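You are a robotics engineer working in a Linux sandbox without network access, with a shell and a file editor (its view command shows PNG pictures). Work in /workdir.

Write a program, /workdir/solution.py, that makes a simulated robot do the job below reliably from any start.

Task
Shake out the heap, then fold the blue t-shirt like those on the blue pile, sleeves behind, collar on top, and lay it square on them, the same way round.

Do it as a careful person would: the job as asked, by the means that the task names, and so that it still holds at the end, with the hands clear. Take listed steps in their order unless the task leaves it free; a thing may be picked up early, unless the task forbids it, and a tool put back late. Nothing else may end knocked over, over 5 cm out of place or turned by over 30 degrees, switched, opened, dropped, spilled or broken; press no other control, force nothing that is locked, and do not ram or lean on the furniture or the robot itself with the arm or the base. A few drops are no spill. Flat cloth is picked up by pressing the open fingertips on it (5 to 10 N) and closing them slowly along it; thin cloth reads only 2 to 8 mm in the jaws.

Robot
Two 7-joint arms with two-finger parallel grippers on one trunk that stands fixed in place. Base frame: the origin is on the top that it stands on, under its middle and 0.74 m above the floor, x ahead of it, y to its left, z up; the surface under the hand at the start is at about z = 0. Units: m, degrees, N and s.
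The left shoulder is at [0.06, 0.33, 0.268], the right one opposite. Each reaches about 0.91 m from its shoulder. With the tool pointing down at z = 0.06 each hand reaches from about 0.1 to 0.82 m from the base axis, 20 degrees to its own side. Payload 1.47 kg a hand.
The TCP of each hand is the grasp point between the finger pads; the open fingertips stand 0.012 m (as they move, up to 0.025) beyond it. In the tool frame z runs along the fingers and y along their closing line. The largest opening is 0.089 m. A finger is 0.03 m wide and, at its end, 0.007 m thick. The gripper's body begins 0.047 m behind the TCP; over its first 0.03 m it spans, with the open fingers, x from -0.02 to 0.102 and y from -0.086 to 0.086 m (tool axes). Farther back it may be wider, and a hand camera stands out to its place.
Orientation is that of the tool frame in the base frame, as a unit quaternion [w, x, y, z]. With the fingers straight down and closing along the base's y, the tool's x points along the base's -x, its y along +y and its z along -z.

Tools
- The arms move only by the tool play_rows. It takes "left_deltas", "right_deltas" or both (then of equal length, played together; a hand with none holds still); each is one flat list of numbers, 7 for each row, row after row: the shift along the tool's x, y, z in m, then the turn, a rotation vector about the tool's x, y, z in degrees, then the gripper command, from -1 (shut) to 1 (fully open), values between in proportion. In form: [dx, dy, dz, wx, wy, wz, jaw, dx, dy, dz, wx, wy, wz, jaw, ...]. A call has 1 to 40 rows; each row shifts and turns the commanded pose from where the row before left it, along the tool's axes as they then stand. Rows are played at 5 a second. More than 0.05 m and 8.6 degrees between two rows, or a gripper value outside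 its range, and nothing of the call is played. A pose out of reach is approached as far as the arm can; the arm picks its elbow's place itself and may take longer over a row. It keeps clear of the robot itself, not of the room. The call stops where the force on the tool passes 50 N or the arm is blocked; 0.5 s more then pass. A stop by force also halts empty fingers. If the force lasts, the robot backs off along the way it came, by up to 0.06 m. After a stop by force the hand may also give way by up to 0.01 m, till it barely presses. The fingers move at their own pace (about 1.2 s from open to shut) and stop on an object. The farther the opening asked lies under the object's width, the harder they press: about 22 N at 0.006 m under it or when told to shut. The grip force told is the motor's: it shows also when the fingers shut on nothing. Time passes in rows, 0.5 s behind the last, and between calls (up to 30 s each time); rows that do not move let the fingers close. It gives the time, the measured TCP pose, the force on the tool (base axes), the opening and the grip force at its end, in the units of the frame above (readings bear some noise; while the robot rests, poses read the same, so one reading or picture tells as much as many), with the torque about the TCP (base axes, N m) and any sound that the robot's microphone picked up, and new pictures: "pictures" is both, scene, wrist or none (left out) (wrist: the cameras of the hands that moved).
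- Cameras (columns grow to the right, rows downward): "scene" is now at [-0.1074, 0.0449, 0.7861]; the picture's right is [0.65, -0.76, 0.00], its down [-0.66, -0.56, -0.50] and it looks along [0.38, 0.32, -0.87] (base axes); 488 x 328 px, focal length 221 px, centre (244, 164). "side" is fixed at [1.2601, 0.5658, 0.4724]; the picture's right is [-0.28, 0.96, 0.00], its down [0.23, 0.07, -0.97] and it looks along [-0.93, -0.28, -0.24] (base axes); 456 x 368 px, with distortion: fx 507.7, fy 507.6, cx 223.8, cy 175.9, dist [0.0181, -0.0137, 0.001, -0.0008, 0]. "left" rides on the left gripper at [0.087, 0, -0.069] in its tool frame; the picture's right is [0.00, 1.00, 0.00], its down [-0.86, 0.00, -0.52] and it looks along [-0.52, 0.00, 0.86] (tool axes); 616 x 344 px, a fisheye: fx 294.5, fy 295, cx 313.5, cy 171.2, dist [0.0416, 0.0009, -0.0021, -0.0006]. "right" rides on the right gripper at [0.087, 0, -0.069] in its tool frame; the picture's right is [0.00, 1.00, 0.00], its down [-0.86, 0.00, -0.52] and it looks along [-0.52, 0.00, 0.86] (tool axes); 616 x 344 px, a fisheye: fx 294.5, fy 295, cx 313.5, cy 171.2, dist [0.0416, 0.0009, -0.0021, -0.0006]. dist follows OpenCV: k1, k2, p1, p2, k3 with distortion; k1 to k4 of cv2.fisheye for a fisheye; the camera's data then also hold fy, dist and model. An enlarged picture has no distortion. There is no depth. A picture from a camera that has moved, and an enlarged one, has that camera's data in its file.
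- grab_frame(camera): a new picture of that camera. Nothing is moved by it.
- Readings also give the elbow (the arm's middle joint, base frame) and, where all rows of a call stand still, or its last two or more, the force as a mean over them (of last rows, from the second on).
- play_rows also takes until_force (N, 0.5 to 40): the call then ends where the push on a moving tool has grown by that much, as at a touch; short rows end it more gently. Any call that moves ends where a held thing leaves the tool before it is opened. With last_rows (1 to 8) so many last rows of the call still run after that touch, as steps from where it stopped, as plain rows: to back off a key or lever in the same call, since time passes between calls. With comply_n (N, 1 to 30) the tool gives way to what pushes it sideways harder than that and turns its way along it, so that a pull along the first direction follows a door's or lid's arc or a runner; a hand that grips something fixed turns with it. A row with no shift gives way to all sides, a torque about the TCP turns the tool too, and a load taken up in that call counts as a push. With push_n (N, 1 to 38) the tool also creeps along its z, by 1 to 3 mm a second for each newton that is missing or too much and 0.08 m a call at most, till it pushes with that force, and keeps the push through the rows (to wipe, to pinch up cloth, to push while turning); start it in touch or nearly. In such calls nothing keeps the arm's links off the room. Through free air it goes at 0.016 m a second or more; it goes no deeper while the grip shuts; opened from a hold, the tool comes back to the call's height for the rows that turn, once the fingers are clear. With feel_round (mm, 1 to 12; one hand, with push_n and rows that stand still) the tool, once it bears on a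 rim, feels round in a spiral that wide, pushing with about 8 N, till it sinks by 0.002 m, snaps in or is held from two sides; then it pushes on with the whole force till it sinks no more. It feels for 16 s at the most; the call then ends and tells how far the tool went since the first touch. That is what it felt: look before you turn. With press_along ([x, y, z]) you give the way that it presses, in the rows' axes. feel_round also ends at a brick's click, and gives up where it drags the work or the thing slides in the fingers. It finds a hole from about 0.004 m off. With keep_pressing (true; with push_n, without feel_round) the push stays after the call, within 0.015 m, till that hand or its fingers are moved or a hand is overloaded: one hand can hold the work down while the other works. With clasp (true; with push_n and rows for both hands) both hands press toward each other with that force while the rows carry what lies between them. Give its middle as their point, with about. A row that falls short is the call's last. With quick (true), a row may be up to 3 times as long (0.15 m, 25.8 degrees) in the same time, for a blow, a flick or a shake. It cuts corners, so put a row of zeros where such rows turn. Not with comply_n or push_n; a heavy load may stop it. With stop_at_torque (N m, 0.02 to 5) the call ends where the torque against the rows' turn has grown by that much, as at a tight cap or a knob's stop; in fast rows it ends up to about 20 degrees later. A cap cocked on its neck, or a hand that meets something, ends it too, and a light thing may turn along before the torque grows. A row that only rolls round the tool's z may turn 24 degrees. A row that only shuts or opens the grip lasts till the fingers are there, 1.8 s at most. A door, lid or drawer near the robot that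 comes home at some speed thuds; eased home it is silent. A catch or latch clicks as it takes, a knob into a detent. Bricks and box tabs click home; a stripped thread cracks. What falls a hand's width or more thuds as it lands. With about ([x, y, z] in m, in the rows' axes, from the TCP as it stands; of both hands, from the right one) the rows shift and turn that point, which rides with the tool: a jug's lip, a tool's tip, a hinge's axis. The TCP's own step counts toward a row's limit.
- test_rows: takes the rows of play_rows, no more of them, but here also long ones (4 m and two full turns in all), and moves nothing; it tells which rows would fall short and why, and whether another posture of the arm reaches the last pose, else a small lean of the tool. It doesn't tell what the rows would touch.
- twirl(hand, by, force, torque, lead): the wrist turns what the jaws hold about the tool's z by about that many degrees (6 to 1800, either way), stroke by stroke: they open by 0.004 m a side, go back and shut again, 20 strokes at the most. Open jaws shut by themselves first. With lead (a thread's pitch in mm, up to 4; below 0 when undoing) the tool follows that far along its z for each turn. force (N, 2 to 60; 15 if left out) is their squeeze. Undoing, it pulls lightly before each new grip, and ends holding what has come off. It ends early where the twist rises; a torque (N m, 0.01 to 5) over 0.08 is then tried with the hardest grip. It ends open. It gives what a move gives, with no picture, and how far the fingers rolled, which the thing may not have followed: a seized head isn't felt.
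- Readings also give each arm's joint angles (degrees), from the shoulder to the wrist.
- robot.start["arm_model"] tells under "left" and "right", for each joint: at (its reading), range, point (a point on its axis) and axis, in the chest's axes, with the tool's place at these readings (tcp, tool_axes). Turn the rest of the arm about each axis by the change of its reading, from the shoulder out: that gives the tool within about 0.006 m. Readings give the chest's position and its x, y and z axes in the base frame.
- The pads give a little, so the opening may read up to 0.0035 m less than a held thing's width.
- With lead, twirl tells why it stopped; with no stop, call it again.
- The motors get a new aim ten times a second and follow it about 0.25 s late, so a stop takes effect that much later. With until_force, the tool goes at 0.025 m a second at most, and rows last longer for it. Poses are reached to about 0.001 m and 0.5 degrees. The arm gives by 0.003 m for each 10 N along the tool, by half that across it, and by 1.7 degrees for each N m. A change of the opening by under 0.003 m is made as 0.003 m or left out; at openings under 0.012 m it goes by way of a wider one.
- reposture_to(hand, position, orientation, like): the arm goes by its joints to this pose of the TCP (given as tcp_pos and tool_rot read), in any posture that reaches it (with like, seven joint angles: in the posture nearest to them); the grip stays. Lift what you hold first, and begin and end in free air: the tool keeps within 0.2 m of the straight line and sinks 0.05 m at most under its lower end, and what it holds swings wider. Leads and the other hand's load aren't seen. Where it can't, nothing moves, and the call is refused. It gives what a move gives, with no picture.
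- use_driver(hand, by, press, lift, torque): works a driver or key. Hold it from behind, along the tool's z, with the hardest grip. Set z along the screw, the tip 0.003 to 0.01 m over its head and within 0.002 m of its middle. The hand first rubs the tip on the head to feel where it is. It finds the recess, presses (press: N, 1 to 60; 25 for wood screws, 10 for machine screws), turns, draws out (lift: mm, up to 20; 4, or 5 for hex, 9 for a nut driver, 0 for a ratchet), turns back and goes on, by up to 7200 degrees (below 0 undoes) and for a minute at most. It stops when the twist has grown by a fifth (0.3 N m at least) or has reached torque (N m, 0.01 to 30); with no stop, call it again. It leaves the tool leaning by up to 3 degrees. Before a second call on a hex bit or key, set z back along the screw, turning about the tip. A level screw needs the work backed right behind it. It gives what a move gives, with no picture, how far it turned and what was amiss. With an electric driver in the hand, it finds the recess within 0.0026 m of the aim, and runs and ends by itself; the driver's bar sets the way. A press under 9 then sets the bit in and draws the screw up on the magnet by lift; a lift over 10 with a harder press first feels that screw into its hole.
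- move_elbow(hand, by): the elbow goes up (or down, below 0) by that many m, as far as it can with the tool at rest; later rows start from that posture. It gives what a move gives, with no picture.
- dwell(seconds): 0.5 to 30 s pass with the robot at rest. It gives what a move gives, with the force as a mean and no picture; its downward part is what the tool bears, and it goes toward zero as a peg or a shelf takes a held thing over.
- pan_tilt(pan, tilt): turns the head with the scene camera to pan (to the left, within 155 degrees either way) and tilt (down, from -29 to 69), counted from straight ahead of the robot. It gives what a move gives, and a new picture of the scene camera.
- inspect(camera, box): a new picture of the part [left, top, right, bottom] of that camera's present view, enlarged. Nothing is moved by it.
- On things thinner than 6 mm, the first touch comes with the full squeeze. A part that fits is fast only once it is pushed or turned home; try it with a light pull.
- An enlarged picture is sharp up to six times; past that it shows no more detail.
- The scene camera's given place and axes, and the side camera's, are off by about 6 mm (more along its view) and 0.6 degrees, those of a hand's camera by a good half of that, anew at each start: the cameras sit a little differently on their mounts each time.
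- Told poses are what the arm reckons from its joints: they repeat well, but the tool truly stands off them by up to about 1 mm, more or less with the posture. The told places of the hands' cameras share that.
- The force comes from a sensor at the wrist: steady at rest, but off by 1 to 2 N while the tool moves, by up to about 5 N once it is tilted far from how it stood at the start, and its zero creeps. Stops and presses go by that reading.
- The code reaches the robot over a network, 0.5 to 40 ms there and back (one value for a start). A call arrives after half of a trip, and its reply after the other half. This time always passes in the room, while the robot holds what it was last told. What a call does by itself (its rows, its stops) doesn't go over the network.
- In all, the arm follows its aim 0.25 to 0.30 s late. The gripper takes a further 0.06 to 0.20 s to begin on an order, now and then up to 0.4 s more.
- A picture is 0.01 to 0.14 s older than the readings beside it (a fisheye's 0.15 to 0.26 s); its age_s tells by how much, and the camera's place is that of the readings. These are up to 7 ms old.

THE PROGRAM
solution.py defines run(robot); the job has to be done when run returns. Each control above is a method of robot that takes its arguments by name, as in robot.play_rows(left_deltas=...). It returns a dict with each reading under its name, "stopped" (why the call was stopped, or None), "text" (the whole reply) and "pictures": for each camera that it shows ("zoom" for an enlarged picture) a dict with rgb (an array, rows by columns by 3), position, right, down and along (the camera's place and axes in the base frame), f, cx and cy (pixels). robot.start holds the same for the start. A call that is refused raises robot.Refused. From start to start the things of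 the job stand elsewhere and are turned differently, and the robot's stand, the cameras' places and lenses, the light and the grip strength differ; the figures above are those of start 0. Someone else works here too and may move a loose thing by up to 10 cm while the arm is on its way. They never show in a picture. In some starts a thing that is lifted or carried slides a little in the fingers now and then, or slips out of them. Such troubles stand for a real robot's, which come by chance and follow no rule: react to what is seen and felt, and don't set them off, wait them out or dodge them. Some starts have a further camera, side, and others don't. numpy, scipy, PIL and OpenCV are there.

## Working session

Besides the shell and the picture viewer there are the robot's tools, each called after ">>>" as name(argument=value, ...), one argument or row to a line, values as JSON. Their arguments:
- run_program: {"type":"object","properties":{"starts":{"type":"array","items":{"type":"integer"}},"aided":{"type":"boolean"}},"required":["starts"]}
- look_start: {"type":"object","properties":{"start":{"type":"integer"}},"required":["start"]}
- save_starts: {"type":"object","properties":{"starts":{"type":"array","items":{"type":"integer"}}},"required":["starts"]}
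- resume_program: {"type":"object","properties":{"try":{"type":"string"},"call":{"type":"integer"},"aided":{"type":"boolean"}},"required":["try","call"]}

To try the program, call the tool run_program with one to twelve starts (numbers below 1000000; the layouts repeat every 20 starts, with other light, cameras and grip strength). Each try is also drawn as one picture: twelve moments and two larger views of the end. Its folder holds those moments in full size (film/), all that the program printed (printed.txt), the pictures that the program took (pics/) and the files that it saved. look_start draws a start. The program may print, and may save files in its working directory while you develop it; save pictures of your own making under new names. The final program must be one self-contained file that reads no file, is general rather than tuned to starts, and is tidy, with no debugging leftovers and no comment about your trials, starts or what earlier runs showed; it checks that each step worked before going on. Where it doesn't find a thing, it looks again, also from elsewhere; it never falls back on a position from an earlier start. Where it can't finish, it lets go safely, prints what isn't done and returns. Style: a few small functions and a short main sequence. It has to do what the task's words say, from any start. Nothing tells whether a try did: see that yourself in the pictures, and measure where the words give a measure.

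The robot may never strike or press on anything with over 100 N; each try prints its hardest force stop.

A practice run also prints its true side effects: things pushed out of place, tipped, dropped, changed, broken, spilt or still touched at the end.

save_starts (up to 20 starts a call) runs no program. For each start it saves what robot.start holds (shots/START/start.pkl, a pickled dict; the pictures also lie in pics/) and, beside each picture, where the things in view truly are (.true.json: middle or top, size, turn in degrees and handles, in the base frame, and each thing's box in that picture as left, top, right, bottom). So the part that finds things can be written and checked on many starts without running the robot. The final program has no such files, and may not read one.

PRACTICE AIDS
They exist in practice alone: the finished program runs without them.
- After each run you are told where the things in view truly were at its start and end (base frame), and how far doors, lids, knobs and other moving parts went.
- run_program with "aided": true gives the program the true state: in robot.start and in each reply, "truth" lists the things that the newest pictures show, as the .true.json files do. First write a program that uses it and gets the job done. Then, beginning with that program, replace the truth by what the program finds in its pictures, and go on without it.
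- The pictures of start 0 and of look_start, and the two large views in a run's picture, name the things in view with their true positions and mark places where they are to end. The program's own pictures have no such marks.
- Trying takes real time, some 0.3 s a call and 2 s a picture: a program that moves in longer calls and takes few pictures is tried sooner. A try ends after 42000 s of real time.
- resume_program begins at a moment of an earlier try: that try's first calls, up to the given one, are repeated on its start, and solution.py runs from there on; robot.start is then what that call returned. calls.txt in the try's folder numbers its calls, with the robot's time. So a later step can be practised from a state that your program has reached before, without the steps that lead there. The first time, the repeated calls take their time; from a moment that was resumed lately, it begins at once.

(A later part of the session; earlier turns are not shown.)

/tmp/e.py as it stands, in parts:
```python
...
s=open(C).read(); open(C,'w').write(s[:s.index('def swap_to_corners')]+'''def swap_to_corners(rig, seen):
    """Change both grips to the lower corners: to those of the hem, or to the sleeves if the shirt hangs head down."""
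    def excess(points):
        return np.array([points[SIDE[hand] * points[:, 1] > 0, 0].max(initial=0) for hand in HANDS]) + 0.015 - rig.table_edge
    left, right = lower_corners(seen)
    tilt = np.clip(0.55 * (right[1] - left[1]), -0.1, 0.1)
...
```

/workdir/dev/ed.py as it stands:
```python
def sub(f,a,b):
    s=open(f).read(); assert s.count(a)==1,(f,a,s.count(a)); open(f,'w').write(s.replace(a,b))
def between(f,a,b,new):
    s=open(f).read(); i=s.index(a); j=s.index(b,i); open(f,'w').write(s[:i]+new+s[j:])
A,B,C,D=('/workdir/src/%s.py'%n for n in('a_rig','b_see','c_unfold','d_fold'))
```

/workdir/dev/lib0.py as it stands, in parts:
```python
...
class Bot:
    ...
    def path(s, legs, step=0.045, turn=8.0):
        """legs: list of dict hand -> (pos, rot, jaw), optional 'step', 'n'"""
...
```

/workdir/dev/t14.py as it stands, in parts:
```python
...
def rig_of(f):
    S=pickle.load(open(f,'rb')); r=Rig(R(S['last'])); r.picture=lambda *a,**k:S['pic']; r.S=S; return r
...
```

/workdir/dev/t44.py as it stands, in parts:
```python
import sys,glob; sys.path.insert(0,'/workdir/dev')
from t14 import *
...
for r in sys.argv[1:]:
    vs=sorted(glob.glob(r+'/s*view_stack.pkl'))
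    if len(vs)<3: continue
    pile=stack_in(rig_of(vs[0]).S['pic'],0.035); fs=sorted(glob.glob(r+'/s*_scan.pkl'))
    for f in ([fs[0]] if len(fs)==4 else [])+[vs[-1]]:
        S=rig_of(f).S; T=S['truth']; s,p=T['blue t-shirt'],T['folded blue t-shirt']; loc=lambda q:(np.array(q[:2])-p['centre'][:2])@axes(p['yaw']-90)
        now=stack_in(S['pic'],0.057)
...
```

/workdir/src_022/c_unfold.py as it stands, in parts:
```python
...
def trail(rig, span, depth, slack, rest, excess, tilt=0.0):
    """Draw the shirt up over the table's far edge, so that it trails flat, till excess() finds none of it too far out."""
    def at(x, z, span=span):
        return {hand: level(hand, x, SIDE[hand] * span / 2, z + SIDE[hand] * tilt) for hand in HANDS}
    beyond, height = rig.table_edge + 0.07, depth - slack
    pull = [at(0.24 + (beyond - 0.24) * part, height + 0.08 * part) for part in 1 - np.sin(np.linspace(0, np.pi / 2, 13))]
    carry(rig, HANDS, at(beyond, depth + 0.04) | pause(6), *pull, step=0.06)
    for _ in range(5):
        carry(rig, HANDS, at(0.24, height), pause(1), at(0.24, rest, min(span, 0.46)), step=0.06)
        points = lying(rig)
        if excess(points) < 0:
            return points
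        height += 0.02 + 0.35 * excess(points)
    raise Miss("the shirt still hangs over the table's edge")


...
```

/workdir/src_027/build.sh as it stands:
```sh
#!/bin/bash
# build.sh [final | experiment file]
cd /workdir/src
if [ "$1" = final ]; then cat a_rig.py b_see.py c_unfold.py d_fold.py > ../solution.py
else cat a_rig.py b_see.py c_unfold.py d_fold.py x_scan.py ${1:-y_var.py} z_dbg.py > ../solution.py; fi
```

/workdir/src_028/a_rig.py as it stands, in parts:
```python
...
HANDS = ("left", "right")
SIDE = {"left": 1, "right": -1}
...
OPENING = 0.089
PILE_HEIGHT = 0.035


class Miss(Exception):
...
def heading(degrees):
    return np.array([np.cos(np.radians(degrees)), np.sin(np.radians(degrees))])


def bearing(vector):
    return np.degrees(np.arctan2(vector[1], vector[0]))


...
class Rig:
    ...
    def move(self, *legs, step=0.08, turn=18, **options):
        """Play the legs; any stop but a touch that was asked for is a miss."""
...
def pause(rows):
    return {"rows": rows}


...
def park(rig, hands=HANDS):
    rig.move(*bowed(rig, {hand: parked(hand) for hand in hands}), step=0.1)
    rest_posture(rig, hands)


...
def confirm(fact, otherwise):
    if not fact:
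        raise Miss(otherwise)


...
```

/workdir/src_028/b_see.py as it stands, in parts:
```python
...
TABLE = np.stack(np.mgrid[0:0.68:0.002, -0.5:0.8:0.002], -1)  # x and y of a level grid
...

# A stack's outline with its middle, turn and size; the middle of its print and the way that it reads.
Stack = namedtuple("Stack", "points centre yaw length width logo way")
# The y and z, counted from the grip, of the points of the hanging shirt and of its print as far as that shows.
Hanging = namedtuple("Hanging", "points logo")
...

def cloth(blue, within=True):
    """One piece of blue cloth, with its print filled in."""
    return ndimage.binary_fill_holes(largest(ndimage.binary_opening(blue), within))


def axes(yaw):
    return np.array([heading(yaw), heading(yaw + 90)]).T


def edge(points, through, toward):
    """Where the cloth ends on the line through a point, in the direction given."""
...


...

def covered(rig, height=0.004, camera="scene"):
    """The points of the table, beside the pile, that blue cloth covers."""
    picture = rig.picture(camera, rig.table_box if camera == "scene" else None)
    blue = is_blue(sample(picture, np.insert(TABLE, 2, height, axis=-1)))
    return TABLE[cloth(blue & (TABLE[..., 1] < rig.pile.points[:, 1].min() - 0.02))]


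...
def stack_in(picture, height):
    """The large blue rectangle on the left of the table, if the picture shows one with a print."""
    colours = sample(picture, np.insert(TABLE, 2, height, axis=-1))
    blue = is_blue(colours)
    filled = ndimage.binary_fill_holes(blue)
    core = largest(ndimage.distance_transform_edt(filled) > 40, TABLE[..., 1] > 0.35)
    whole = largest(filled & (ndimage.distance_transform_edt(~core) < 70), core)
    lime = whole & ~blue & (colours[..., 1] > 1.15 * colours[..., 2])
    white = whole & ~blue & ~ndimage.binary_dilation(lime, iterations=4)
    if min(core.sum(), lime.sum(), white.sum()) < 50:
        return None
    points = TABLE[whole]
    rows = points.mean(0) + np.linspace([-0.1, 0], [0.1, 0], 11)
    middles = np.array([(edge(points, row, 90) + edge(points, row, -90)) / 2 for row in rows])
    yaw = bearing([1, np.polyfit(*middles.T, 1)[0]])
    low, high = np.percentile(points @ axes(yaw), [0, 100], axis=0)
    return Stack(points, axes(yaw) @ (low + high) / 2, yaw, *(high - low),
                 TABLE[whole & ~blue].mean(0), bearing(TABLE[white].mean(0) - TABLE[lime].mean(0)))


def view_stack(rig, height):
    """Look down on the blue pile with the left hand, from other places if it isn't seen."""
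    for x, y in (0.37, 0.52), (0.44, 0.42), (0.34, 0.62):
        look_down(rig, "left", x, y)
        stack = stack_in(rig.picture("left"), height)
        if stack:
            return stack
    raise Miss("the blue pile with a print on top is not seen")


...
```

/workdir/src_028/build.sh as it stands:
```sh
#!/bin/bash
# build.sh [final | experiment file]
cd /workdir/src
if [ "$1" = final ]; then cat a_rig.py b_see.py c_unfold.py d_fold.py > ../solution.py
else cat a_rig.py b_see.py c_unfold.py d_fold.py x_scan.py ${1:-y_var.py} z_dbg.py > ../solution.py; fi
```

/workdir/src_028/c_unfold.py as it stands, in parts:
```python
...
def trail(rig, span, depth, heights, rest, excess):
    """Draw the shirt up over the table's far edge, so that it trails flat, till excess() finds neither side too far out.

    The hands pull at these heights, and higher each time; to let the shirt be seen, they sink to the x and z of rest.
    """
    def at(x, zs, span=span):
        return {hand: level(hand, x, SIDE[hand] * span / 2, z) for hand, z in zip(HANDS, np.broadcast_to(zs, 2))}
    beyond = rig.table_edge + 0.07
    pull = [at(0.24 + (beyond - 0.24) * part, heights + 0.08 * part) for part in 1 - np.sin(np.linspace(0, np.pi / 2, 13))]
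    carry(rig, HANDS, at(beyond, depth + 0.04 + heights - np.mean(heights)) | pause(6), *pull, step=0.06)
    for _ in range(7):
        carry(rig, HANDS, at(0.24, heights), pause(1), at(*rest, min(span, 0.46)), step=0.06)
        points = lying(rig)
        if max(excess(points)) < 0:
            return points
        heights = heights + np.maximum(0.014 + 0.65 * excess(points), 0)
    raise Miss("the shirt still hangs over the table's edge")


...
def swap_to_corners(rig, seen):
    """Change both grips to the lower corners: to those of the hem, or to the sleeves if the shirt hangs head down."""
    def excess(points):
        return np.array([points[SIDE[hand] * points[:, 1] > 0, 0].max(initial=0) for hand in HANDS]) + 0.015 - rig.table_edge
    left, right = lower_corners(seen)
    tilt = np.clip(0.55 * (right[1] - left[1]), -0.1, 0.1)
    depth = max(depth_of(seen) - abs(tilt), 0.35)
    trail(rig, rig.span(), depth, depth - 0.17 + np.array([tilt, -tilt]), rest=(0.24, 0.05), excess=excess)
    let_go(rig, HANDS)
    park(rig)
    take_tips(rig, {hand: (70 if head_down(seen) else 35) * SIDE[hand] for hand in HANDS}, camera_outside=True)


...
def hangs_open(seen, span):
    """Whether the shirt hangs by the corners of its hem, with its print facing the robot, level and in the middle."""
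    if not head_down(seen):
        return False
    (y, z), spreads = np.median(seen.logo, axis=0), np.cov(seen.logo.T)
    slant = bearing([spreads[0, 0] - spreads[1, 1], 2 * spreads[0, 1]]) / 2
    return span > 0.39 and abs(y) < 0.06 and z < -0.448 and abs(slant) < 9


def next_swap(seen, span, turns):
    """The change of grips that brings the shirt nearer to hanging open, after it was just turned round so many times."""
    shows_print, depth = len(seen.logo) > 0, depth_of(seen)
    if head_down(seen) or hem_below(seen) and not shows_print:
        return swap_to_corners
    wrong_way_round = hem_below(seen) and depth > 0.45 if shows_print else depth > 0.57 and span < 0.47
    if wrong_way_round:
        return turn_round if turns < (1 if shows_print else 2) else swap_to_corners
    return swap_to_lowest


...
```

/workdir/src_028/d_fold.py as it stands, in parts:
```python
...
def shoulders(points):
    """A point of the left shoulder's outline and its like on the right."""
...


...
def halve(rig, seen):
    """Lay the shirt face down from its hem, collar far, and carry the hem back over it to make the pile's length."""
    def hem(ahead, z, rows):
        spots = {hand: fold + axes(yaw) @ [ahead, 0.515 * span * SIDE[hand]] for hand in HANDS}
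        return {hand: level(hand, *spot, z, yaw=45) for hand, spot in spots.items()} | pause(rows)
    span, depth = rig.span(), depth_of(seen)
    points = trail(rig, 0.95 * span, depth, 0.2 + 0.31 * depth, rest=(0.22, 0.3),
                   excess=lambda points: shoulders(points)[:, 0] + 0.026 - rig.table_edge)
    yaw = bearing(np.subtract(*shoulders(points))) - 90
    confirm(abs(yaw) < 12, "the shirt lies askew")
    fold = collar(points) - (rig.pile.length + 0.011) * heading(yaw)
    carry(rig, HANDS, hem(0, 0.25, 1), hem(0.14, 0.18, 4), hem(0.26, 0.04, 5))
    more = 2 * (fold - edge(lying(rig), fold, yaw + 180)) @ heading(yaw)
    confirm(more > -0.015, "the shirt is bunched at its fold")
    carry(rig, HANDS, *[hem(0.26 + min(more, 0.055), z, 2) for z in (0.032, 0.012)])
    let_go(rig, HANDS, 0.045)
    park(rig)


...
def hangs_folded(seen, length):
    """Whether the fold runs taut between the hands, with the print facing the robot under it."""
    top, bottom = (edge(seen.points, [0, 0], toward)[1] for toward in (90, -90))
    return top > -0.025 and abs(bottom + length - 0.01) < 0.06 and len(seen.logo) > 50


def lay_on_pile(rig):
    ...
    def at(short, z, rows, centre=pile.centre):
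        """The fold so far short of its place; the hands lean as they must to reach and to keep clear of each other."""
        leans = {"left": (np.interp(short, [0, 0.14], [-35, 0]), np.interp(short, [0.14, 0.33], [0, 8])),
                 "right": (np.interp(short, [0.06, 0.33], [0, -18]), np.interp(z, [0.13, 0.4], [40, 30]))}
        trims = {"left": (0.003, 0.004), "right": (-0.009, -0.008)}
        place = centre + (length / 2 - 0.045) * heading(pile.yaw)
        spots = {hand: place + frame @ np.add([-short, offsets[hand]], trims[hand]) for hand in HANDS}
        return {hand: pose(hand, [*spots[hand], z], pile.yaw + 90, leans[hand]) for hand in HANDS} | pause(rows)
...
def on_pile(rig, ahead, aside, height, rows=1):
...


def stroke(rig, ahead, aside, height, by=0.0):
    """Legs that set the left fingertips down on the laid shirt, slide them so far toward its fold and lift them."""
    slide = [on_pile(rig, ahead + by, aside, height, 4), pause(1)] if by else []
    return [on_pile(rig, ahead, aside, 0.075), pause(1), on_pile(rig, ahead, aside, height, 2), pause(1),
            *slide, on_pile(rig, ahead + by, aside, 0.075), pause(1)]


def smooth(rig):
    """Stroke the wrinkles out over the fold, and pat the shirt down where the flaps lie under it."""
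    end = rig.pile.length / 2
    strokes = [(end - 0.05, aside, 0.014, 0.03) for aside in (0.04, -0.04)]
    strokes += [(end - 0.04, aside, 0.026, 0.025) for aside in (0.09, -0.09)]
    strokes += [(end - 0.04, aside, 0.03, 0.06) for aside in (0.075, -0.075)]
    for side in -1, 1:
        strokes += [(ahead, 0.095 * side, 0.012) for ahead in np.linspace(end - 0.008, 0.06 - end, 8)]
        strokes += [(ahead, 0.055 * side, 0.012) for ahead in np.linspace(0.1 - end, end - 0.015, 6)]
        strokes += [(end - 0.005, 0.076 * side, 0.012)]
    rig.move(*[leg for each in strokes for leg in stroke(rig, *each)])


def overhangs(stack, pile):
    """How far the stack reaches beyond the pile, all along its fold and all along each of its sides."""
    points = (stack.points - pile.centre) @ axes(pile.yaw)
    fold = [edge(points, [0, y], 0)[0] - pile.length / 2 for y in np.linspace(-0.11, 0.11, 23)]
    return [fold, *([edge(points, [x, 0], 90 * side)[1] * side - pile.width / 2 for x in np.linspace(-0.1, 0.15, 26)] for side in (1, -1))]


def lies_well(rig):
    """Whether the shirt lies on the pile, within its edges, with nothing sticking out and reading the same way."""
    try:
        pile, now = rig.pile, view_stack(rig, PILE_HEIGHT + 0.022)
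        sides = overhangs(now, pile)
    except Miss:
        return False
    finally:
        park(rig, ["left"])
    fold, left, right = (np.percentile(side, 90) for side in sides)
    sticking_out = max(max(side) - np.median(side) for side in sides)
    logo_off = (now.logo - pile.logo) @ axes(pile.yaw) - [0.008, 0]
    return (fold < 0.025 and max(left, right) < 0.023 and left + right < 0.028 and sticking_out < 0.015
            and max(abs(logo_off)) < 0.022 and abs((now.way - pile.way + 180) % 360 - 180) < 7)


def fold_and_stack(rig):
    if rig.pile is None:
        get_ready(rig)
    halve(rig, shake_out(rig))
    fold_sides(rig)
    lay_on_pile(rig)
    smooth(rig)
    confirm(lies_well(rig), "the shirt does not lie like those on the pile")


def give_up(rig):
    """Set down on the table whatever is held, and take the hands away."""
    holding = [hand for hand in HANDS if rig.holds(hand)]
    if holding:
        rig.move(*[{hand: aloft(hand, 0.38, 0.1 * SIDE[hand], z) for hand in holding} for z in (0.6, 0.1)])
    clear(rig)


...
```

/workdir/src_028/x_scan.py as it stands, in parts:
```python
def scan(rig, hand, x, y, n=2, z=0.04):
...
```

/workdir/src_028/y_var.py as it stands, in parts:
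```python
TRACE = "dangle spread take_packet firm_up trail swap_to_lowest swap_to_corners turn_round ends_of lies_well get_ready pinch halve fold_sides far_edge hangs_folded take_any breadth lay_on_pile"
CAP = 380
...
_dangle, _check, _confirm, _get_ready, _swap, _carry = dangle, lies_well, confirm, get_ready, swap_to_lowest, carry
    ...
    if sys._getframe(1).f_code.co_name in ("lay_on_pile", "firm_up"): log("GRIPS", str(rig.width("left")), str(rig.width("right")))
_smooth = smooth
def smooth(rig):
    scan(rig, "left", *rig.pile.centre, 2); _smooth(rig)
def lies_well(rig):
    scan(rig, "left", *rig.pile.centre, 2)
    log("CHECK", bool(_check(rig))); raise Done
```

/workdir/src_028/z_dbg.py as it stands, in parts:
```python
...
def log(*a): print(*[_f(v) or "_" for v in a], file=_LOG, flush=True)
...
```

```bash
cd /workdir; cat > /tmp/e1.py <<'E'
import sys; sys.path.insert(0,'/workdir/dev')
from ed import *
# seeing
between(B,"# A stack's outline","# The y and z, counted",'''# A stack's outline with its middle, turn and size; the middle of its print and the way that it reads; its creases.
Stack = namedtuple("Stack", "points centre yaw length width logo way creases")
''')
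sub(B,'''def covered(rig,''','''def slant(points):
    """The angle of the points' long axis."""
    spreads = np.cov(points.T)
    return bearing([spreads[0, 0] - spreads[1, 1], 2 * spreads[0, 1]]) / 2


def covered(rig,''')
sub(B,'''def cloth(blue,''','''def is_crease(colours):
    """Thin dark lines that run across."""
    light = np.log(colours[..., 1:].sum(-1) + 1.0)
    return ndimage.gaussian_filter(light, (3.5, 3)) - ndimage.gaussian_filter(light, (1, 3)) > 0.035


def cloth(blue,''')
between(B,"    lime = whole & ~blue","    points = TABLE[whole]",'''    if core.sum() < 50:
        return None
    ink = whole & ~blue & (colours[..., 1] > 1.3 * np.median(colours[whole, 1]))
    lime = ink & (colours[..., 1] > 1.15 * colours[..., 2])
    if min(lime.sum(), (ink & ~lime).sum()) < 50:
        return None
''')
between(B,"    return Stack(points, axes","\n\n\ndef view_stack",'''    way = bearing(TABLE[ink].mean(0) - TABLE[lime].mean(0))
    way += slant(TABLE[ink] @ axes(way + 90))
    creases = TABLE[is_crease(colours) & ndimage.binary_erosion(whole & ~ink, iterations=8)]
    return Stack(points, axes(yaw) @ (low + high) / 2, yaw, *(high - low), TABLE[ink].mean(0), way, creases)''')
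between(C,"    (y, z), spreads = np.median","\n\n\ndef next_swap",'''    y, z = np.median(seen.logo, axis=0)
    return span > 0.39 and abs(y) < 0.06 and z < -0.448 and abs(slant(seen.logo)) < 9''')
# trail: both hands rise alike
sub(C,"till excess() finds neither side too far out.","till excess() no longer finds it too far out.")
sub(C,'''        if max(excess(points)) < 0:
            return points
        heights = heights + np.maximum(0.014 + 0.65 * excess(points), 0)''','''        if excess(points) < 0:
            return points
        heights = heights + 0.014 + 0.65 * excess(points)''')
sub(C,'''    def excess(points):
        return np.array([points[SIDE[hand] * points[:, 1] > 0, 0].max(initial=0) for hand in HANDS]) + 0.015 - rig.table_edge
''','')
sub(C,"rest=(0.24, 0.05), excess=excess)","rest=(0.24, 0.05),\n          excess=lambda points: points[:, 0].max() + 0.015 - rig.table_edge)")
sub(D,"shoulders(points)[:, 0] + 0.026","shoulders(points)[:, 0].max() + 0.026")
sub(D,"abs(bottom + length - 0.01) < 0.06","-0.12 < -bottom - length < 0.05")
sub(D,"(length / 2 - 0.045)","(length / 2 - 0.049)")
between(D,"def smooth(rig):","def fold_and_stack",'''def overhangs(stack, pile):
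    """How far the stack reaches beyond the pile, all along its fold and all along each of its sides."""
    points = (stack.points - pile.centre) @ axes(pile.yaw)
    fold = [edge(points, [0, y], 0)[0] - pile.length / 2 for y in np.linspace(0.11, -0.11, 23)]
    return [fold, *([edge(points, [x, 0], 90 * side)[1] * side - pile.width / 2 for x in np.linspace(-0.1, 0.15, 26)] for side in (1, -1))]


def offset(stack, pile, ahead, aside):
    """How far a point of the top shirt, counted from its print, lies from the same point of the shirt below."""
    spots = [each.logo + axes(each.way + 180) @ [ahead, aside] for each in (stack, pile)]
    return np.subtract(*spots) @ axes(pile.yaw)


def wants_stroke(stack, pile, side):
    """Whether this side of the fold is creased or short of the pile's edge, and has room to be drawn out."""
    ahead, aside = ((stack.creases - pile.centre) @ axes(pile.yaw)).T
    beyond = np.mean(overhangs(stack, pile)[0][::side][:8])
    if np.sum((ahead > 0.06) & (aside * side > 0)) > 12:
        return beyond < 0.012
    return beyond < -0.004 and offset(stack, pile, 0, 0.1 * side)[0] < 0.002


def smooth(rig):
    """Stroke the creases out over the fold, little by little, and pat the shirt down where the flaps lie under it."""
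    end = rig.pile.length / 2
    stroke(rig, [(end - 0.05, aside) for aside in (0.04, -0.04)], 0.014, by=0.025)
    for _ in range(4):
        stack = view_stack(rig, STACK_HEIGHT)
        sides = [side for side in (1, -1) if wants_stroke(stack, rig.pile, side)]
        if not sides:
            break
        stroke(rig, [(end - 0.035, 0.085 * side) for side in sides], 0.017, by=0.015)
    spots = [(ahead, 0.095) for ahead in np.linspace(end - 0.008, 0.06 - end, 8)]
    spots += [(ahead, 0.055) for ahead in np.linspace(0.1 - end, end - 0.015, 6)] + [(end - 0.005, 0.076)]
    stroke(rig, [(ahead, aside * side) for side in (-1, 1) for ahead, aside in spots], 0.012)


def lies_well(stack, pile):
    """Whether the shirt lies within the pile's edges, with nothing sticking out, its collar in the middle and the same way round."""
    sides = overhangs(stack, pile)
    fold, left, right = (np.percentile(side, 90) for side in sides)
    sticking_out = max(max(side) - np.median(side) for side in sides)
    off = [offset(stack, pile, ahead, 0) - [0.006, 0] for ahead in (0, -0.1)]
    return (fold < 0.025 and max(left, right) < 0.023 and left + right < 0.028 and sticking_out < 0.015
            and np.abs(off).max() < 0.024 and abs((stack.way - pile.way + 180) % 360 - 180) < 7)


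''')
between(D,"def stroke(rig,","def overhangs",'''def stroke(rig, spots, height, by=0.0):
    """Set the left fingertips down on each spot of the laid shirt, slide them so far toward its fold and lift them."""
    legs = []
    for ahead, aside in spots:
        legs += [on_pile(rig, ahead, aside, 0.075), pause(1), on_pile(rig, ahead, aside, height, 2), pause(1)]
        legs += [on_pile(rig, ahead + by, aside, height, 4), pause(1)] if by else []
        legs += [on_pile(rig, ahead + by, aside, 0.075), pause(1)]
    rig.move(*legs)


''')
sub(D,'''    confirm(lies_well(rig), "the shirt''','''    stack = view_stack(rig, STACK_HEIGHT)
    park(rig, ["left"])
    confirm(lies_well(stack, rig.pile), "the shirt''')
sub(A,"PILE_HEIGHT = 0.035\n","PILE_HEIGHT = 0.035\nSTACK_HEIGHT = PILE_HEIGHT + 0.022  # with the shirt on it\n")
E
python /tmp/e1.py; cat > dev/t34.py <<'E'
"""replay the final check on saved pictures"""
import sys,glob; sys.path.insert(0,'/workdir/dev')
from t14 import *
for r in sys.argv[1:]:
    vs=sorted(glob.glob(r+'/s*view_stack.pkl'))
    if len(vs)<3: continue
    pile=stack_in(rig_of(vs[1]).S['pic'],0.035); fs=sorted(glob.glob(r+'/s*_scan.pkl'))
    for f in ([fs[0]] if len(fs)==4 else [])+vs[2:]:
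        S=rig_of(f).S; now=stack_in(S['pic'],STACK_HEIGHT)
        if not now: print(f,'none'); continue
        T=S['truth']; neck=''
        if T: s,p=T['blue t-shirt'],T['folded blue t-shirt']; neck=(1000*(np.array(s['neck'][:2])-p['centre'][:2])@axes(p['yaw']-90)).round()
        ahead,aside=((now.creases-pile.centre)@axes(pile.yaw)).T
        print(f[5:-4].replace('_start','/')[:17].ljust(17),str(lies_well(now,pile))[0],*['| %s n%3d o%3.0f l%3.0f'%(str(wants_stroke(now,pile,s))[0],np.sum((ahead>0.06)&(aside*s>0)),1000*np.mean(overhangs(now,pile)[0][::s][:8]),1000*offset(now,pile,0,0.1*s)[0]) for s in(1,-1)],'| turn %4.1f'%((now.way-pile.way+180)%360-180),'pw %4.1f'%((pile.way-pile.yaw)%360-180),(1000*offset(now,pile,-0.1,0)).round(),neck)
E
python dev/t34.py runs/02[5-8]_*; python dev/t44.py runs/02[5-8]_* | tail -1
```

```text
025/208/s035_view F | F n  0 o  6 l -6 | F n  0 o  3 l -3 | turn  0.8 pw  0.5 [-5. 37.] [-176.   29.]
025/212/s039_view T | F n  0 o 13 l 24 | F n  0 o 19 l 30 | turn  1.7 pw  0.4 [27.  3.] [-154.    3.]
025/213/s038_view T | F n  0 o -7 l  3 | F n  0 o  7 l 12 | turn  2.7 pw  0.7 [  8. -18.] [-175.  -30.]
025/214/s035_view T | F n  0 o 21 l 17 | F n  0 o 23 l 30 | turn  3.5 pw  0.1 [24. -7.] [-151.   -8.]
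025/215/s036_view T | F n  0 o -0 l -6 | F n  0 o  9 l 12 | turn  5.1 pw  0.8 [ 3. -6.] [-169.   -5.]
025/218/s037_view F | T n  0 o -5 l-19 | F n  0 o -1 l  1 | turn  5.6 pw  0.4 [-9.  0.] [-181.    3.]
026/203/s041_view F | F n  0 o 21 l 14 | F n  0 o 17 l 29 | turn  4.2 pw  0.5 [22. -4.] [-160.   -3.]
026/205/s028_view T | F n  0 o 13 l 25 | F n  0 o  6 l 16 | turn -2.6 pw  1.5 [20.  2.] [-157.    3.]
026/210/s025_view T | T n  0 o -6 l-11 | T n  0 o -8 l -8 | turn  0.9 pw  0.3 [-10.  -6.] [-184.  -15.]
026/211/s027_view T | F n  0 o -1 l  4 | F n  0 o  8 l 15 | turn  3.4 pw  0.2 [10. -7.] [-167.   -5.]
026/216/s029_view T | T n  0 o -4 l  2 | T n  0 o -7 l -3 | turn -1.2 pw  0.7 [-0. -3.] [-181.   -0.]
026/219/s031_view T | F n  6 o  3 l -1 | T n 84 o  1 l 14 | turn  4.3 pw  0.3 [ 7. -8.] [-169.   -3.]
027/300/s028_view F | T n127 o  6 l 27 | T n 93 o  3 l 34 | turn  1.9 pw  0.8 [31.  5.] [-153.   -2.]
027/302/s033_view T | T n  7 o -6 l -6 | T n  0 o-10 l-12 | turn -1.7 pw  1.1 [-9. -4.] [-177.   -5.]
027/307/s035_view T | T n  0 o -7 l -4 | T n  0 o -9 l  0 | turn  1.3 pw  0.5 [ -2. -19.] [-169.  -19.]
027/308/s030_view T | F n  0 o  9 l 11 | F n  0 o 14 l 33 | turn  6.4 pw  0.6 [23. -3.] [-154.    3.]
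027/313/s038_view T | F n  0 o 20 l 24 | F n  0 o 17 l 20 | turn -1.2 pw  0.6 [22. 16.] [-156.   20.]
028/401/s029_scan F | T n197 o -9 l-21 | T n279 o  7 l 12 | turn  9.4 pw  0.3 [-3. 33.] [-165.   28.]
028/401/s033_view F | F n  0 o -3 l -8 | F n  6 o  9 l 17 | turn  7.3 pw  0.3 [ 5. 36.] [-163.   30.]
028/403/s028_scan F | F n  2 o -2 l-66 | T n215 o  9 l 29 | turn 28.6 pw  0.3 [ -6. -47.] [-162.  -35.]
028/403/s032_view F | F n  6 o  0 l-50 | F n  0 o 26 l 67 | turn 35.9 pw  0.3 [ 28. -60.] [-152.  -42.]
028/406/s050_scan F | T n 58 o -7 l-33 | T n213 o -7 l-12 | turn  6.0 pw  0.3 [-22.  20.] [-188.    9.]
028/406/s054_view F | F n  0 o -4 l-16 | F n  0 o 23 l 38 | turn 15.7 pw  0.3 [14. -2.] [-167.  -10.]
028/409/s028_scan F | T n285 o -5 l -1 | T n446 o -8 l-11 | turn -2.9 pw  0.8 [-6. 27.] [-165.   31.]
028/409/s032_view F | F n  0 o 15 l 38 | T n 78 o -8 l  8 | turn -8.4 pw  0.8 [24. 38.] [-157.   41.]
028/411/s028_scan T | T n338 o -7 l  7 | T n299 o-12 l  6 | turn -0.2 pw  0.7 [6. 9.] [-163.    7.]
028/411/s032_view T | F n  0 o  9 l 35 | F n  0 o  2 l 20 | turn -4.2 pw  0.7 [28. 14.] [-156.   15.]
028/419/s028_scan T | T n386 o -7 l-13 | T n487 o-10 l -4 | turn  2.4 pw  0.6 [-8.  6.] [-169.    9.]
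028/419/s032_view F | F n  0 o  2 l 10 | F n  0 o 21 l 53 | turn 12.7 pw  0.6 [ 34. -15.] [-152.   -8.]
[ 8.47835367e-01 -7.70259174e-02 -4.04462112e-04] 0.005592114678325072
```

```bash
cd /workdir; cat > /tmp/e2.py <<'E'
import sys; sys.path.insert(0,'/workdir/dev')
from ed import *
sub(B,"the way that it reads; its creases.","the way that it reads; creases beyond that.")
between(B,"    way = bearing(TABLE[ink]","\n\n\ndef view_stack",'''    logo = TABLE[ink].mean(0)
    way = bearing(logo - TABLE[lime].mean(0))
    creases = TABLE[is_crease(colours) & ndimage.binary_erosion(whole & ~ink, iterations=8) & (TABLE[..., 0] > logo[0] + 0.04)]
    return Stack(points, axes(yaw) @ (low + high) / 2, yaw, *(high - low), logo, way + slant(TABLE[ink] @ axes(way + 90)), creases)''')
between(D,"    ahead, aside = ((stack.creases","\n\n\ndef smooth",'''    beyond = np.mean(overhangs(stack, pile)[0][::side][:8])
    if np.sum((stack.creases - pile.centre) @ heading(pile.yaw + 90 * side) > 0) > 12:
        return beyond < 0.012
    return beyond < -0.004 and offset(stack, pile, 0, 0.1 * side)[0] < 0.004''')
sub(D,"- [0.006, 0] for ahead","- [0.004, 0] for ahead")
sub(D,'''"""Whether the shirt lies within the pile's edges, with nothing sticking out, its collar in the middle and the same way round."""''','''"""Whether the shirt lies smooth within the pile's edges, with nothing sticking out, in the middle and the same way round."""''')
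sub(D,"and np.abs(off).max() < 0.024 and","and len(stack.creases) < 200 and np.abs(off).max() < 0.023 and")
Y='/workdir/src/y_var.py'
s=open(Y).read(); i=s.index("_smooth = smooth")
open(Y,'w').write(s[:i].replace("breadth lay_on_pile","breadth lay_on_pile wants_stroke")+'''_smooth = smooth
def smooth(rig):
    view_stack(rig, STACK_HEIGHT); _smooth(rig); scan(rig, "left", *rig.pile.centre, 2)
def lies_well(stack, pile):
    log("CHECK", bool(_check(stack, pile))); raise Done
''')
E
python /tmp/e2.py; bash src/build.sh; SP=0.68 TOP=42/s011 python dev/t16.py "[0.36,0.52,2]" 2>&1 | tail -40 | cut -c1-200; python dev/t34.py runs/02[5-8]_* | cut -c1-20 | tr '\n' ' '
```

```text
swap_to_lowest t=51.9 w=0.005,0.005 ->None span=0.698 y=0.104 z=-0.390 hand=right other=left
swap_to_lowest t=51.9 w=0.005,0.005 ->None
spread t=60.1 w=0.005,0.005 ->None span=0.339
swap_to_lowest t=71.3 w=0.005,0.005 ->None span=0.418 y=-0.008 z=-0.638 hand=left other=right
swap_to_lowest t=71.3 w=0.005,0.005 ->None
spread t=83.3 w=0.005,0.005 ->None span=0.375
trail t=90.1 w=0.005,0.005 ->None span=0.620 depth=0.448 heights=[0.296,0.261] rest=(0.240,0.050) beyond=0.672 _=0
swap_to_corners t=96.6 w=0.005,0.005 ->None left=[0.168,-0.466] right=[-0.252,-0.434] tilt=0.018 depth=0.448
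spread t=102.8 w=0.005,0.005 ->None span=0.433
trail t=111.3 w=0.005,0.005 ->None span=0.391 depth=0.710 heights=0.445 rest=(0.220,0.300) beyond=0.672 _=1
halve t=119.4 w=0.045000002,0.045000002 ->None depth=0.710 more=0.036 fold=[0.232,-0.001] span=0.411 yaw=0.000
ends_of t=119.4 w=0.045000002,0.045000002 ->([0.236,-0.015],[0.601,-0.047]) inside=[0.274,-0.028] fold=[0.236,-0.015]
fold_sides t=148.8 w=0.039999981999999996,0.039999981999999996 ->None fold=[0.236,-0.015] top=[0.601,-0.047] middle=[0.418,-0.031] shift=[0.0,-0.003]
ends_of t=150.8 w=0.089,0.039999981999999996 ->([0.226,-0.012],[0.589,-0.047]) inside=[0.266,-0.019] fold=[0.226,-0.012]
breadth t=150.8 w=0.089,0.039999981999999996 ->0.278 through=[0.408,-0.03]
GRIPS 0.005 0.005
GRIPS 0.005 0.005
firm_up t=170.0 w=0.005,0.005 ->None _=1 thin=(left,right)
take_packet t=170.0 w=0.005,0.005 ->([0.226,-0.012],[0.589,-0.047]) ends=([0.226,-0.012],[0.589,-0.047]) yaws=(82,120)
GRIPS 0.005 0.005
hangs_folded t=172.9 w=0.005,0.005 ->True length=0.363 top=0.012 bottom=-0.368
GRIPS 0.005 0.005
GRIPS 0.005 0.005
lay_on_pile t=187.1 w=0.0350000065,0.0350000065 ->None fold=[0.226,-0.012] top=[0.589,-0.047] skew=-2.159 frame=[[1.0,0.009],[-0.009,1.0]] length=0.363 offsets=(0.102,-0.102)
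wants_stroke t=196.2 w=0.089,0.0350000065 ->True side=1 beyond=-0.005
wants_stroke t=196.2 w=0.089,0.0350000065 ->True side=-1 beyond=-0.015
wants_stroke t=204.6 w=0.089,0.0350000065 ->True side=1 beyond=-0.005
wants_stroke t=204.6 w=0.089,0.0350000065 ->True side=-1 beyond=-0.015
wants_stroke t=213.0 w=0.089,0.0350000065 ->True side=1 beyond=-0.005
wants_stroke t=213.0 w=0.089,0.0350000065 ->True side=-1 beyond=-0.015
wants_stroke t=221.4 w=0.089,0.0350000065 ->True side=1 beyond=-0.005
wants_stroke t=221.4 w=0.089,0.0350000065 ->True side=-1 beyond=-0.015
  slow stroke 212 rows 45.400
TOP _
lies_well t=278.3 w=0.089,0.0350000065 ->False fold=-0.004 left=-0.003 right=-0.006 sticking_out=0.015 off=([-0.003,-0.001],[-0.003,-0.002])
CHECK False
lies_well t=278.3 w=0.089,0.0350000065 ->None
ABORT _ 278.300
wall 23.978

025/208/s035_view F  025/212/s039_view T  025/213/s038_view T  025/214/s035_view T  025/215/s036_view T  025/218/s037_view F  026/203/s041_view F  026/205/s028_view T  026/210/s025_view T  026/211/s027_view T  026/216/s029_view T  026/219/s031_view T  027/300/s028_view F  027/302/s033_view T  027/307/s035_view T  027/308/s030_view T  027/313/s038_view T  028/401/s029_scan F  028/401/s033_view F  028/403/s028_scan F  028/403/s032_view F  028/406/s050_scan F  028/406/s054_view F  028/409/s028_scan F  028/409/s032_view F  028/411/s028_scan F  028/411/s032_view F  028/419/s028_scan F  028/419/s032_view F  
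```

>>> run_program(
  starts=[420,422,425,427,433,436],
  aided=true,
)

```text
start 420: the program ran to its end; ended at 317 s after 135 calls; force stops 0; side effects: none; picture: runs/029_start420/film.png
truly, at the start (base frame, m): blue t-shirt middle [0.342, 0.198, 0.044], its own corners (two of the hem, then the upper outer ends) [[0.248, 0.19, 0.004], [0.352, 0.216, 0.002], [0.261, 0.073, 0.012], [0.273, 0.257, 0.001]], the middle of its top edge [0.451, 0.166, 0.005], 12% lying open; folded blue t-shirt middle [0.37, 0.521, 0.029], turned 89.0 degrees; folded blue t-shirt middle [0.364, 0.53, 0.009], turned 87.0 degrees
truly, at the end (base frame, m): blue t-shirt middle [0.383, 0.52, 0.051], its own corners (two of the hem, then the upper outer ends) [[0.217, 0.47, 0.041], [0.236, 0.589, 0.041], [0.336, 0.555, 0.047], [0.359, 0.48, 0.042]], the middle of its top edge [0.203, 0.526, 0.041], 28% lying open; green shorts middle [0.395, -0.564, 0.04], its own corners (two of the hem, then the upper outer ends) [[0.338, -0.381, 0.031], [0.323, -0.398, 0.042], [0.242, -0.512, 0.033], [0.243, -0.501, 0.043]], the middle of its top edge [0.234, -0.692, 0.049], 33% lying open; folded blue t-shirt middle [0.37, 0.521, 0.029], turned 89.0 degrees; folded green shorts middle [0.373, -0.549, 0.024], turned 91.0 degrees; folded blue t-shirt middle [0.364, 0.53, 0.009], turned 87.0 degrees; folded green shorts middle [0.391, -0.535, 0.008], turned 89.0 degrees

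start 422: the program ran to its end; ended at 464 s after 209 calls; force stops 0; side effects: none; picture: runs/029_start422/film.png
truly, at the start (base frame, m): blue t-shirt middle [0.358, 0.177, 0.054], its own corners (two of the hem, then the upper outer ends) [[0.44, 0.138, 0.002], [0.415, 0.156, 0.002], [0.446, 0.225, 0.026], [0.435, 0.218, 0.001]], the middle of its top edge [0.328, 0.187, 0.087], 10% lying open; folded blue t-shirt middle [0.353, 0.535, 0.029], turned 89.0 degrees; folded blue t-shirt middle [0.348, 0.545, 0.009], turned 86.0 degrees
truly, at the end (base frame, m): blue t-shirt middle [0.371, 0.526, 0.05], its own corners (two of the hem, then the upper outer ends) [[0.228, 0.431, 0.047], [0.264, 0.614, 0.042], [0.367, 0.632, 0.04], [0.301, 0.475, 0.04]], the middle of its top edge [0.188, 0.546, 0.041], 30% lying open; green shorts middle [0.395, -0.564, 0.04], its own corners (two of the hem, then the upper outer ends) [[0.338, -0.381, 0.031], [0.323, -0.398, 0.042], [0.243, -0.512, 0.033], [0.243, -0.501, 0.043]], the middle of its top edge [0.235, -0.692, 0.049], 33% lying open; folded blue t-shirt middle [0.353, 0.535, 0.029], turned 89.0 degrees; folded green shorts middle [0.373, -0.549, 0.024], turned 91.0 degrees; folded blue t-shirt middle [0.348, 0.545, 0.009], turned 86.0 degrees; folded green shorts middle [0.391, -0.534, 0.008], turned 89.0 degrees
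Not done yet: the shirt is twisted.

start 425: the program ran to its end; ended at 319 s after 144 calls; force stops 0; side effects: none; picture: runs/029_start425/film.png
truly, at the start (base frame, m): blue t-shirt middle [0.358, 0.152, 0.044], its own corners (two of the hem, then the upper outer ends) [[0.452, 0.16, 0.003], [0.348, 0.134, 0.002], [0.439, 0.278, 0.012], [0.427, 0.093, 0.001]], the middle of its top edge [0.249, 0.184, 0.005], 12% lying open; folded blue t-shirt middle [0.371, 0.505, 0.029], turned 90.0 degrees; folded blue t-shirt middle [0.365, 0.513, 0.009], turned 88.0 degrees
truly, at the end (base frame, m): blue t-shirt middle [0.389, 0.51, 0.051], its own corners (two of the hem, then the upper outer ends) [[0.231, 0.435, 0.041], [0.248, 0.57, 0.041], [0.336, 0.598, 0.04], [0.34, 0.487, 0.04]], the middle of its top edge [0.204, 0.521, 0.041], 27% lying open; folded blue t-shirt middle [0.371, 0.505, 0.029], turned 90.0 degrees; green shorts middle [0.395, -0.564, 0.04], its own corners (two of the hem, then the upper outer ends) [[0.338, -0.381, 0.031], [0.323, -0.398, 0.042], [0.242, -0.512, 0.034], [0.243, -0.501, 0.043]], the middle of its top edge [0.234, -0.692, 0.049], 33% lying open; folded green shorts middle [0.373, -0.549, 0.024], turned 91.0 degrees; folded blue t-shirt middle [0.365, 0.513, 0.009], turned 88.0 degrees; folded green shorts middle [0.391, -0.535, 0.008], turned 89.0 degrees

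start 427: the program ran to its end; ended at 365 s after 164 calls; force stops 0; side effects: none; picture: runs/029_start427/film.png
truly, at the start (base frame, m): blue t-shirt middle [0.342, 0.173, 0.054], its own corners (two of the hem, then the upper outer ends) [[0.26, 0.212, 0.002], [0.285, 0.195, 0.002], [0.254, 0.125, 0.026], [0.265, 0.132, 0.001]], the middle of its top edge [0.372, 0.164, 0.087], 10% lying open; folded blue t-shirt middle [0.361, 0.526, 0.029], turned 92.0 degrees; folded blue t-shirt middle [0.354, 0.533, 0.009], turned 89.0 degrees
truly, at the end (base frame, m): blue t-shirt middle [0.385, 0.53, 0.051], its own corners (two of the hem, then the upper outer ends) [[0.242, 0.472, 0.041], [0.253, 0.634, 0.042], [0.358, 0.636, 0.04], [0.343, 0.454, 0.045]], the middle of its top edge [0.194, 0.524, 0.041], 29% lying open; folded blue t-shirt middle [0.361, 0.526, 0.029], turned 92.0 degrees; green shorts middle [0.395, -0.564, 0.04], its own corners (two of the hem, then the upper outer ends) [[0.338, -0.381, 0.031], [0.323, -0.398, 0.042], [0.242, -0.512, 0.033], [0.243, -0.501, 0.043]], the middle of its top edge [0.234, -0.692, 0.049], 33% lying open; folded green shorts middle [0.373, -0.549, 0.024], turned 91.0 degrees; folded blue t-shirt middle [0.354, 0.533, 0.009], turned 89.0 degrees; folded green shorts middle [0.391, -0.535, 0.008], turned 89.0 degrees

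start 433: the program ran to its end; ended at 353 s after 153 calls; force stops 0; side effects: none; picture: runs/029_start433/film.png
truly, at the start (base frame, m): blue t-shirt middle [0.358, 0.152, 0.044], its own corners (two of the hem, then the upper outer ends) [[0.452, 0.16, 0.003], [0.348, 0.134, 0.002], [0.439, 0.278, 0.012], [0.427, 0.093, 0.001]], the middle of its top edge [0.249, 0.184, 0.005], 12% lying open; folded blue t-shirt middle [0.374, 0.507, 0.029], turned 95.0 degrees; folded blue t-shirt middle [0.369, 0.51, 0.009], turned 92.0 degrees
truly, at the end (base frame, m): blue t-shirt middle [0.385, 0.503, 0.051], its own corners (two of the hem, then the upper outer ends) [[0.255, 0.468, 0.044], [0.235, 0.56, 0.041], [0.363, 0.58, 0.043], [0.354, 0.412, 0.04]], the middle of its top edge [0.198, 0.473, 0.041], 29% lying open; folded blue t-shirt middle [0.374, 0.507, 0.029], turned 95.0 degrees; green shorts middle [0.395, -0.564, 0.04], its own corners (two of the hem, then the upper outer ends) [[0.338, -0.381, 0.031], [0.323, -0.398, 0.042], [0.242, -0.512, 0.033], [0.243, -0.501, 0.043]], the middle of its top edge [0.234, -0.692, 0.049], 33% lying open; folded green shorts middle [0.373, -0.549, 0.024], turned 91.0 degrees; folded blue t-shirt middle [0.369, 0.51, 0.009], turned 92.0 degrees; folded green shorts middle [0.391, -0.535, 0.008], turned 89.0 degrees

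start 436: the program ran to its end; ended at 343 s after 156 calls; force stops 0; side effects: none; picture: runs/029_start436/film.png
truly, at the start (base frame, m): blue t-shirt middle [0.358, 0.177, 0.054], its own corners (two of the hem, then the upper outer ends) [[0.44, 0.138, 0.002], [0.415, 0.155, 0.002], [0.446, 0.225, 0.026], [0.435, 0.218, 0.001]], the middle of its top edge [0.328, 0.186, 0.087], 10% lying open; folded blue t-shirt middle [0.373, 0.492, 0.029], turned 87.0 degrees; folded blue t-shirt middle [0.368, 0.504, 0.009], turned 85.0 degrees
truly, at the end (base frame, m): blue t-shirt middle [0.392, 0.497, 0.051], its own corners (two of the hem, then the upper outer ends) [[0.248, 0.447, 0.047], [0.237, 0.567, 0.041], [0.36, 0.531, 0.04], [0.349, 0.411, 0.04]], the middle of its top edge [0.206, 0.519, 0.041], 28% lying open; folded blue t-shirt middle [0.373, 0.492, 0.029], turned 87.0 degrees; green shorts middle [0.395, -0.564, 0.04], its own corners (two of the hem, then the upper outer ends) [[0.338, -0.381, 0.031], [0.323, -0.398, 0.042], [0.242, -0.512, 0.033], [0.243, -0.501, 0.043]], the middle of its top edge [0.234, -0.692, 0.049], 33% lying open; folded green shorts middle [0.373, -0.549, 0.024], turned 91.0 degrees; folded blue t-shirt middle [0.368, 0.504, 0.009], turned 85.0 degrees; folded green shorts middle [0.391, -0.535, 0.008], turned 89.0 degrees
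```

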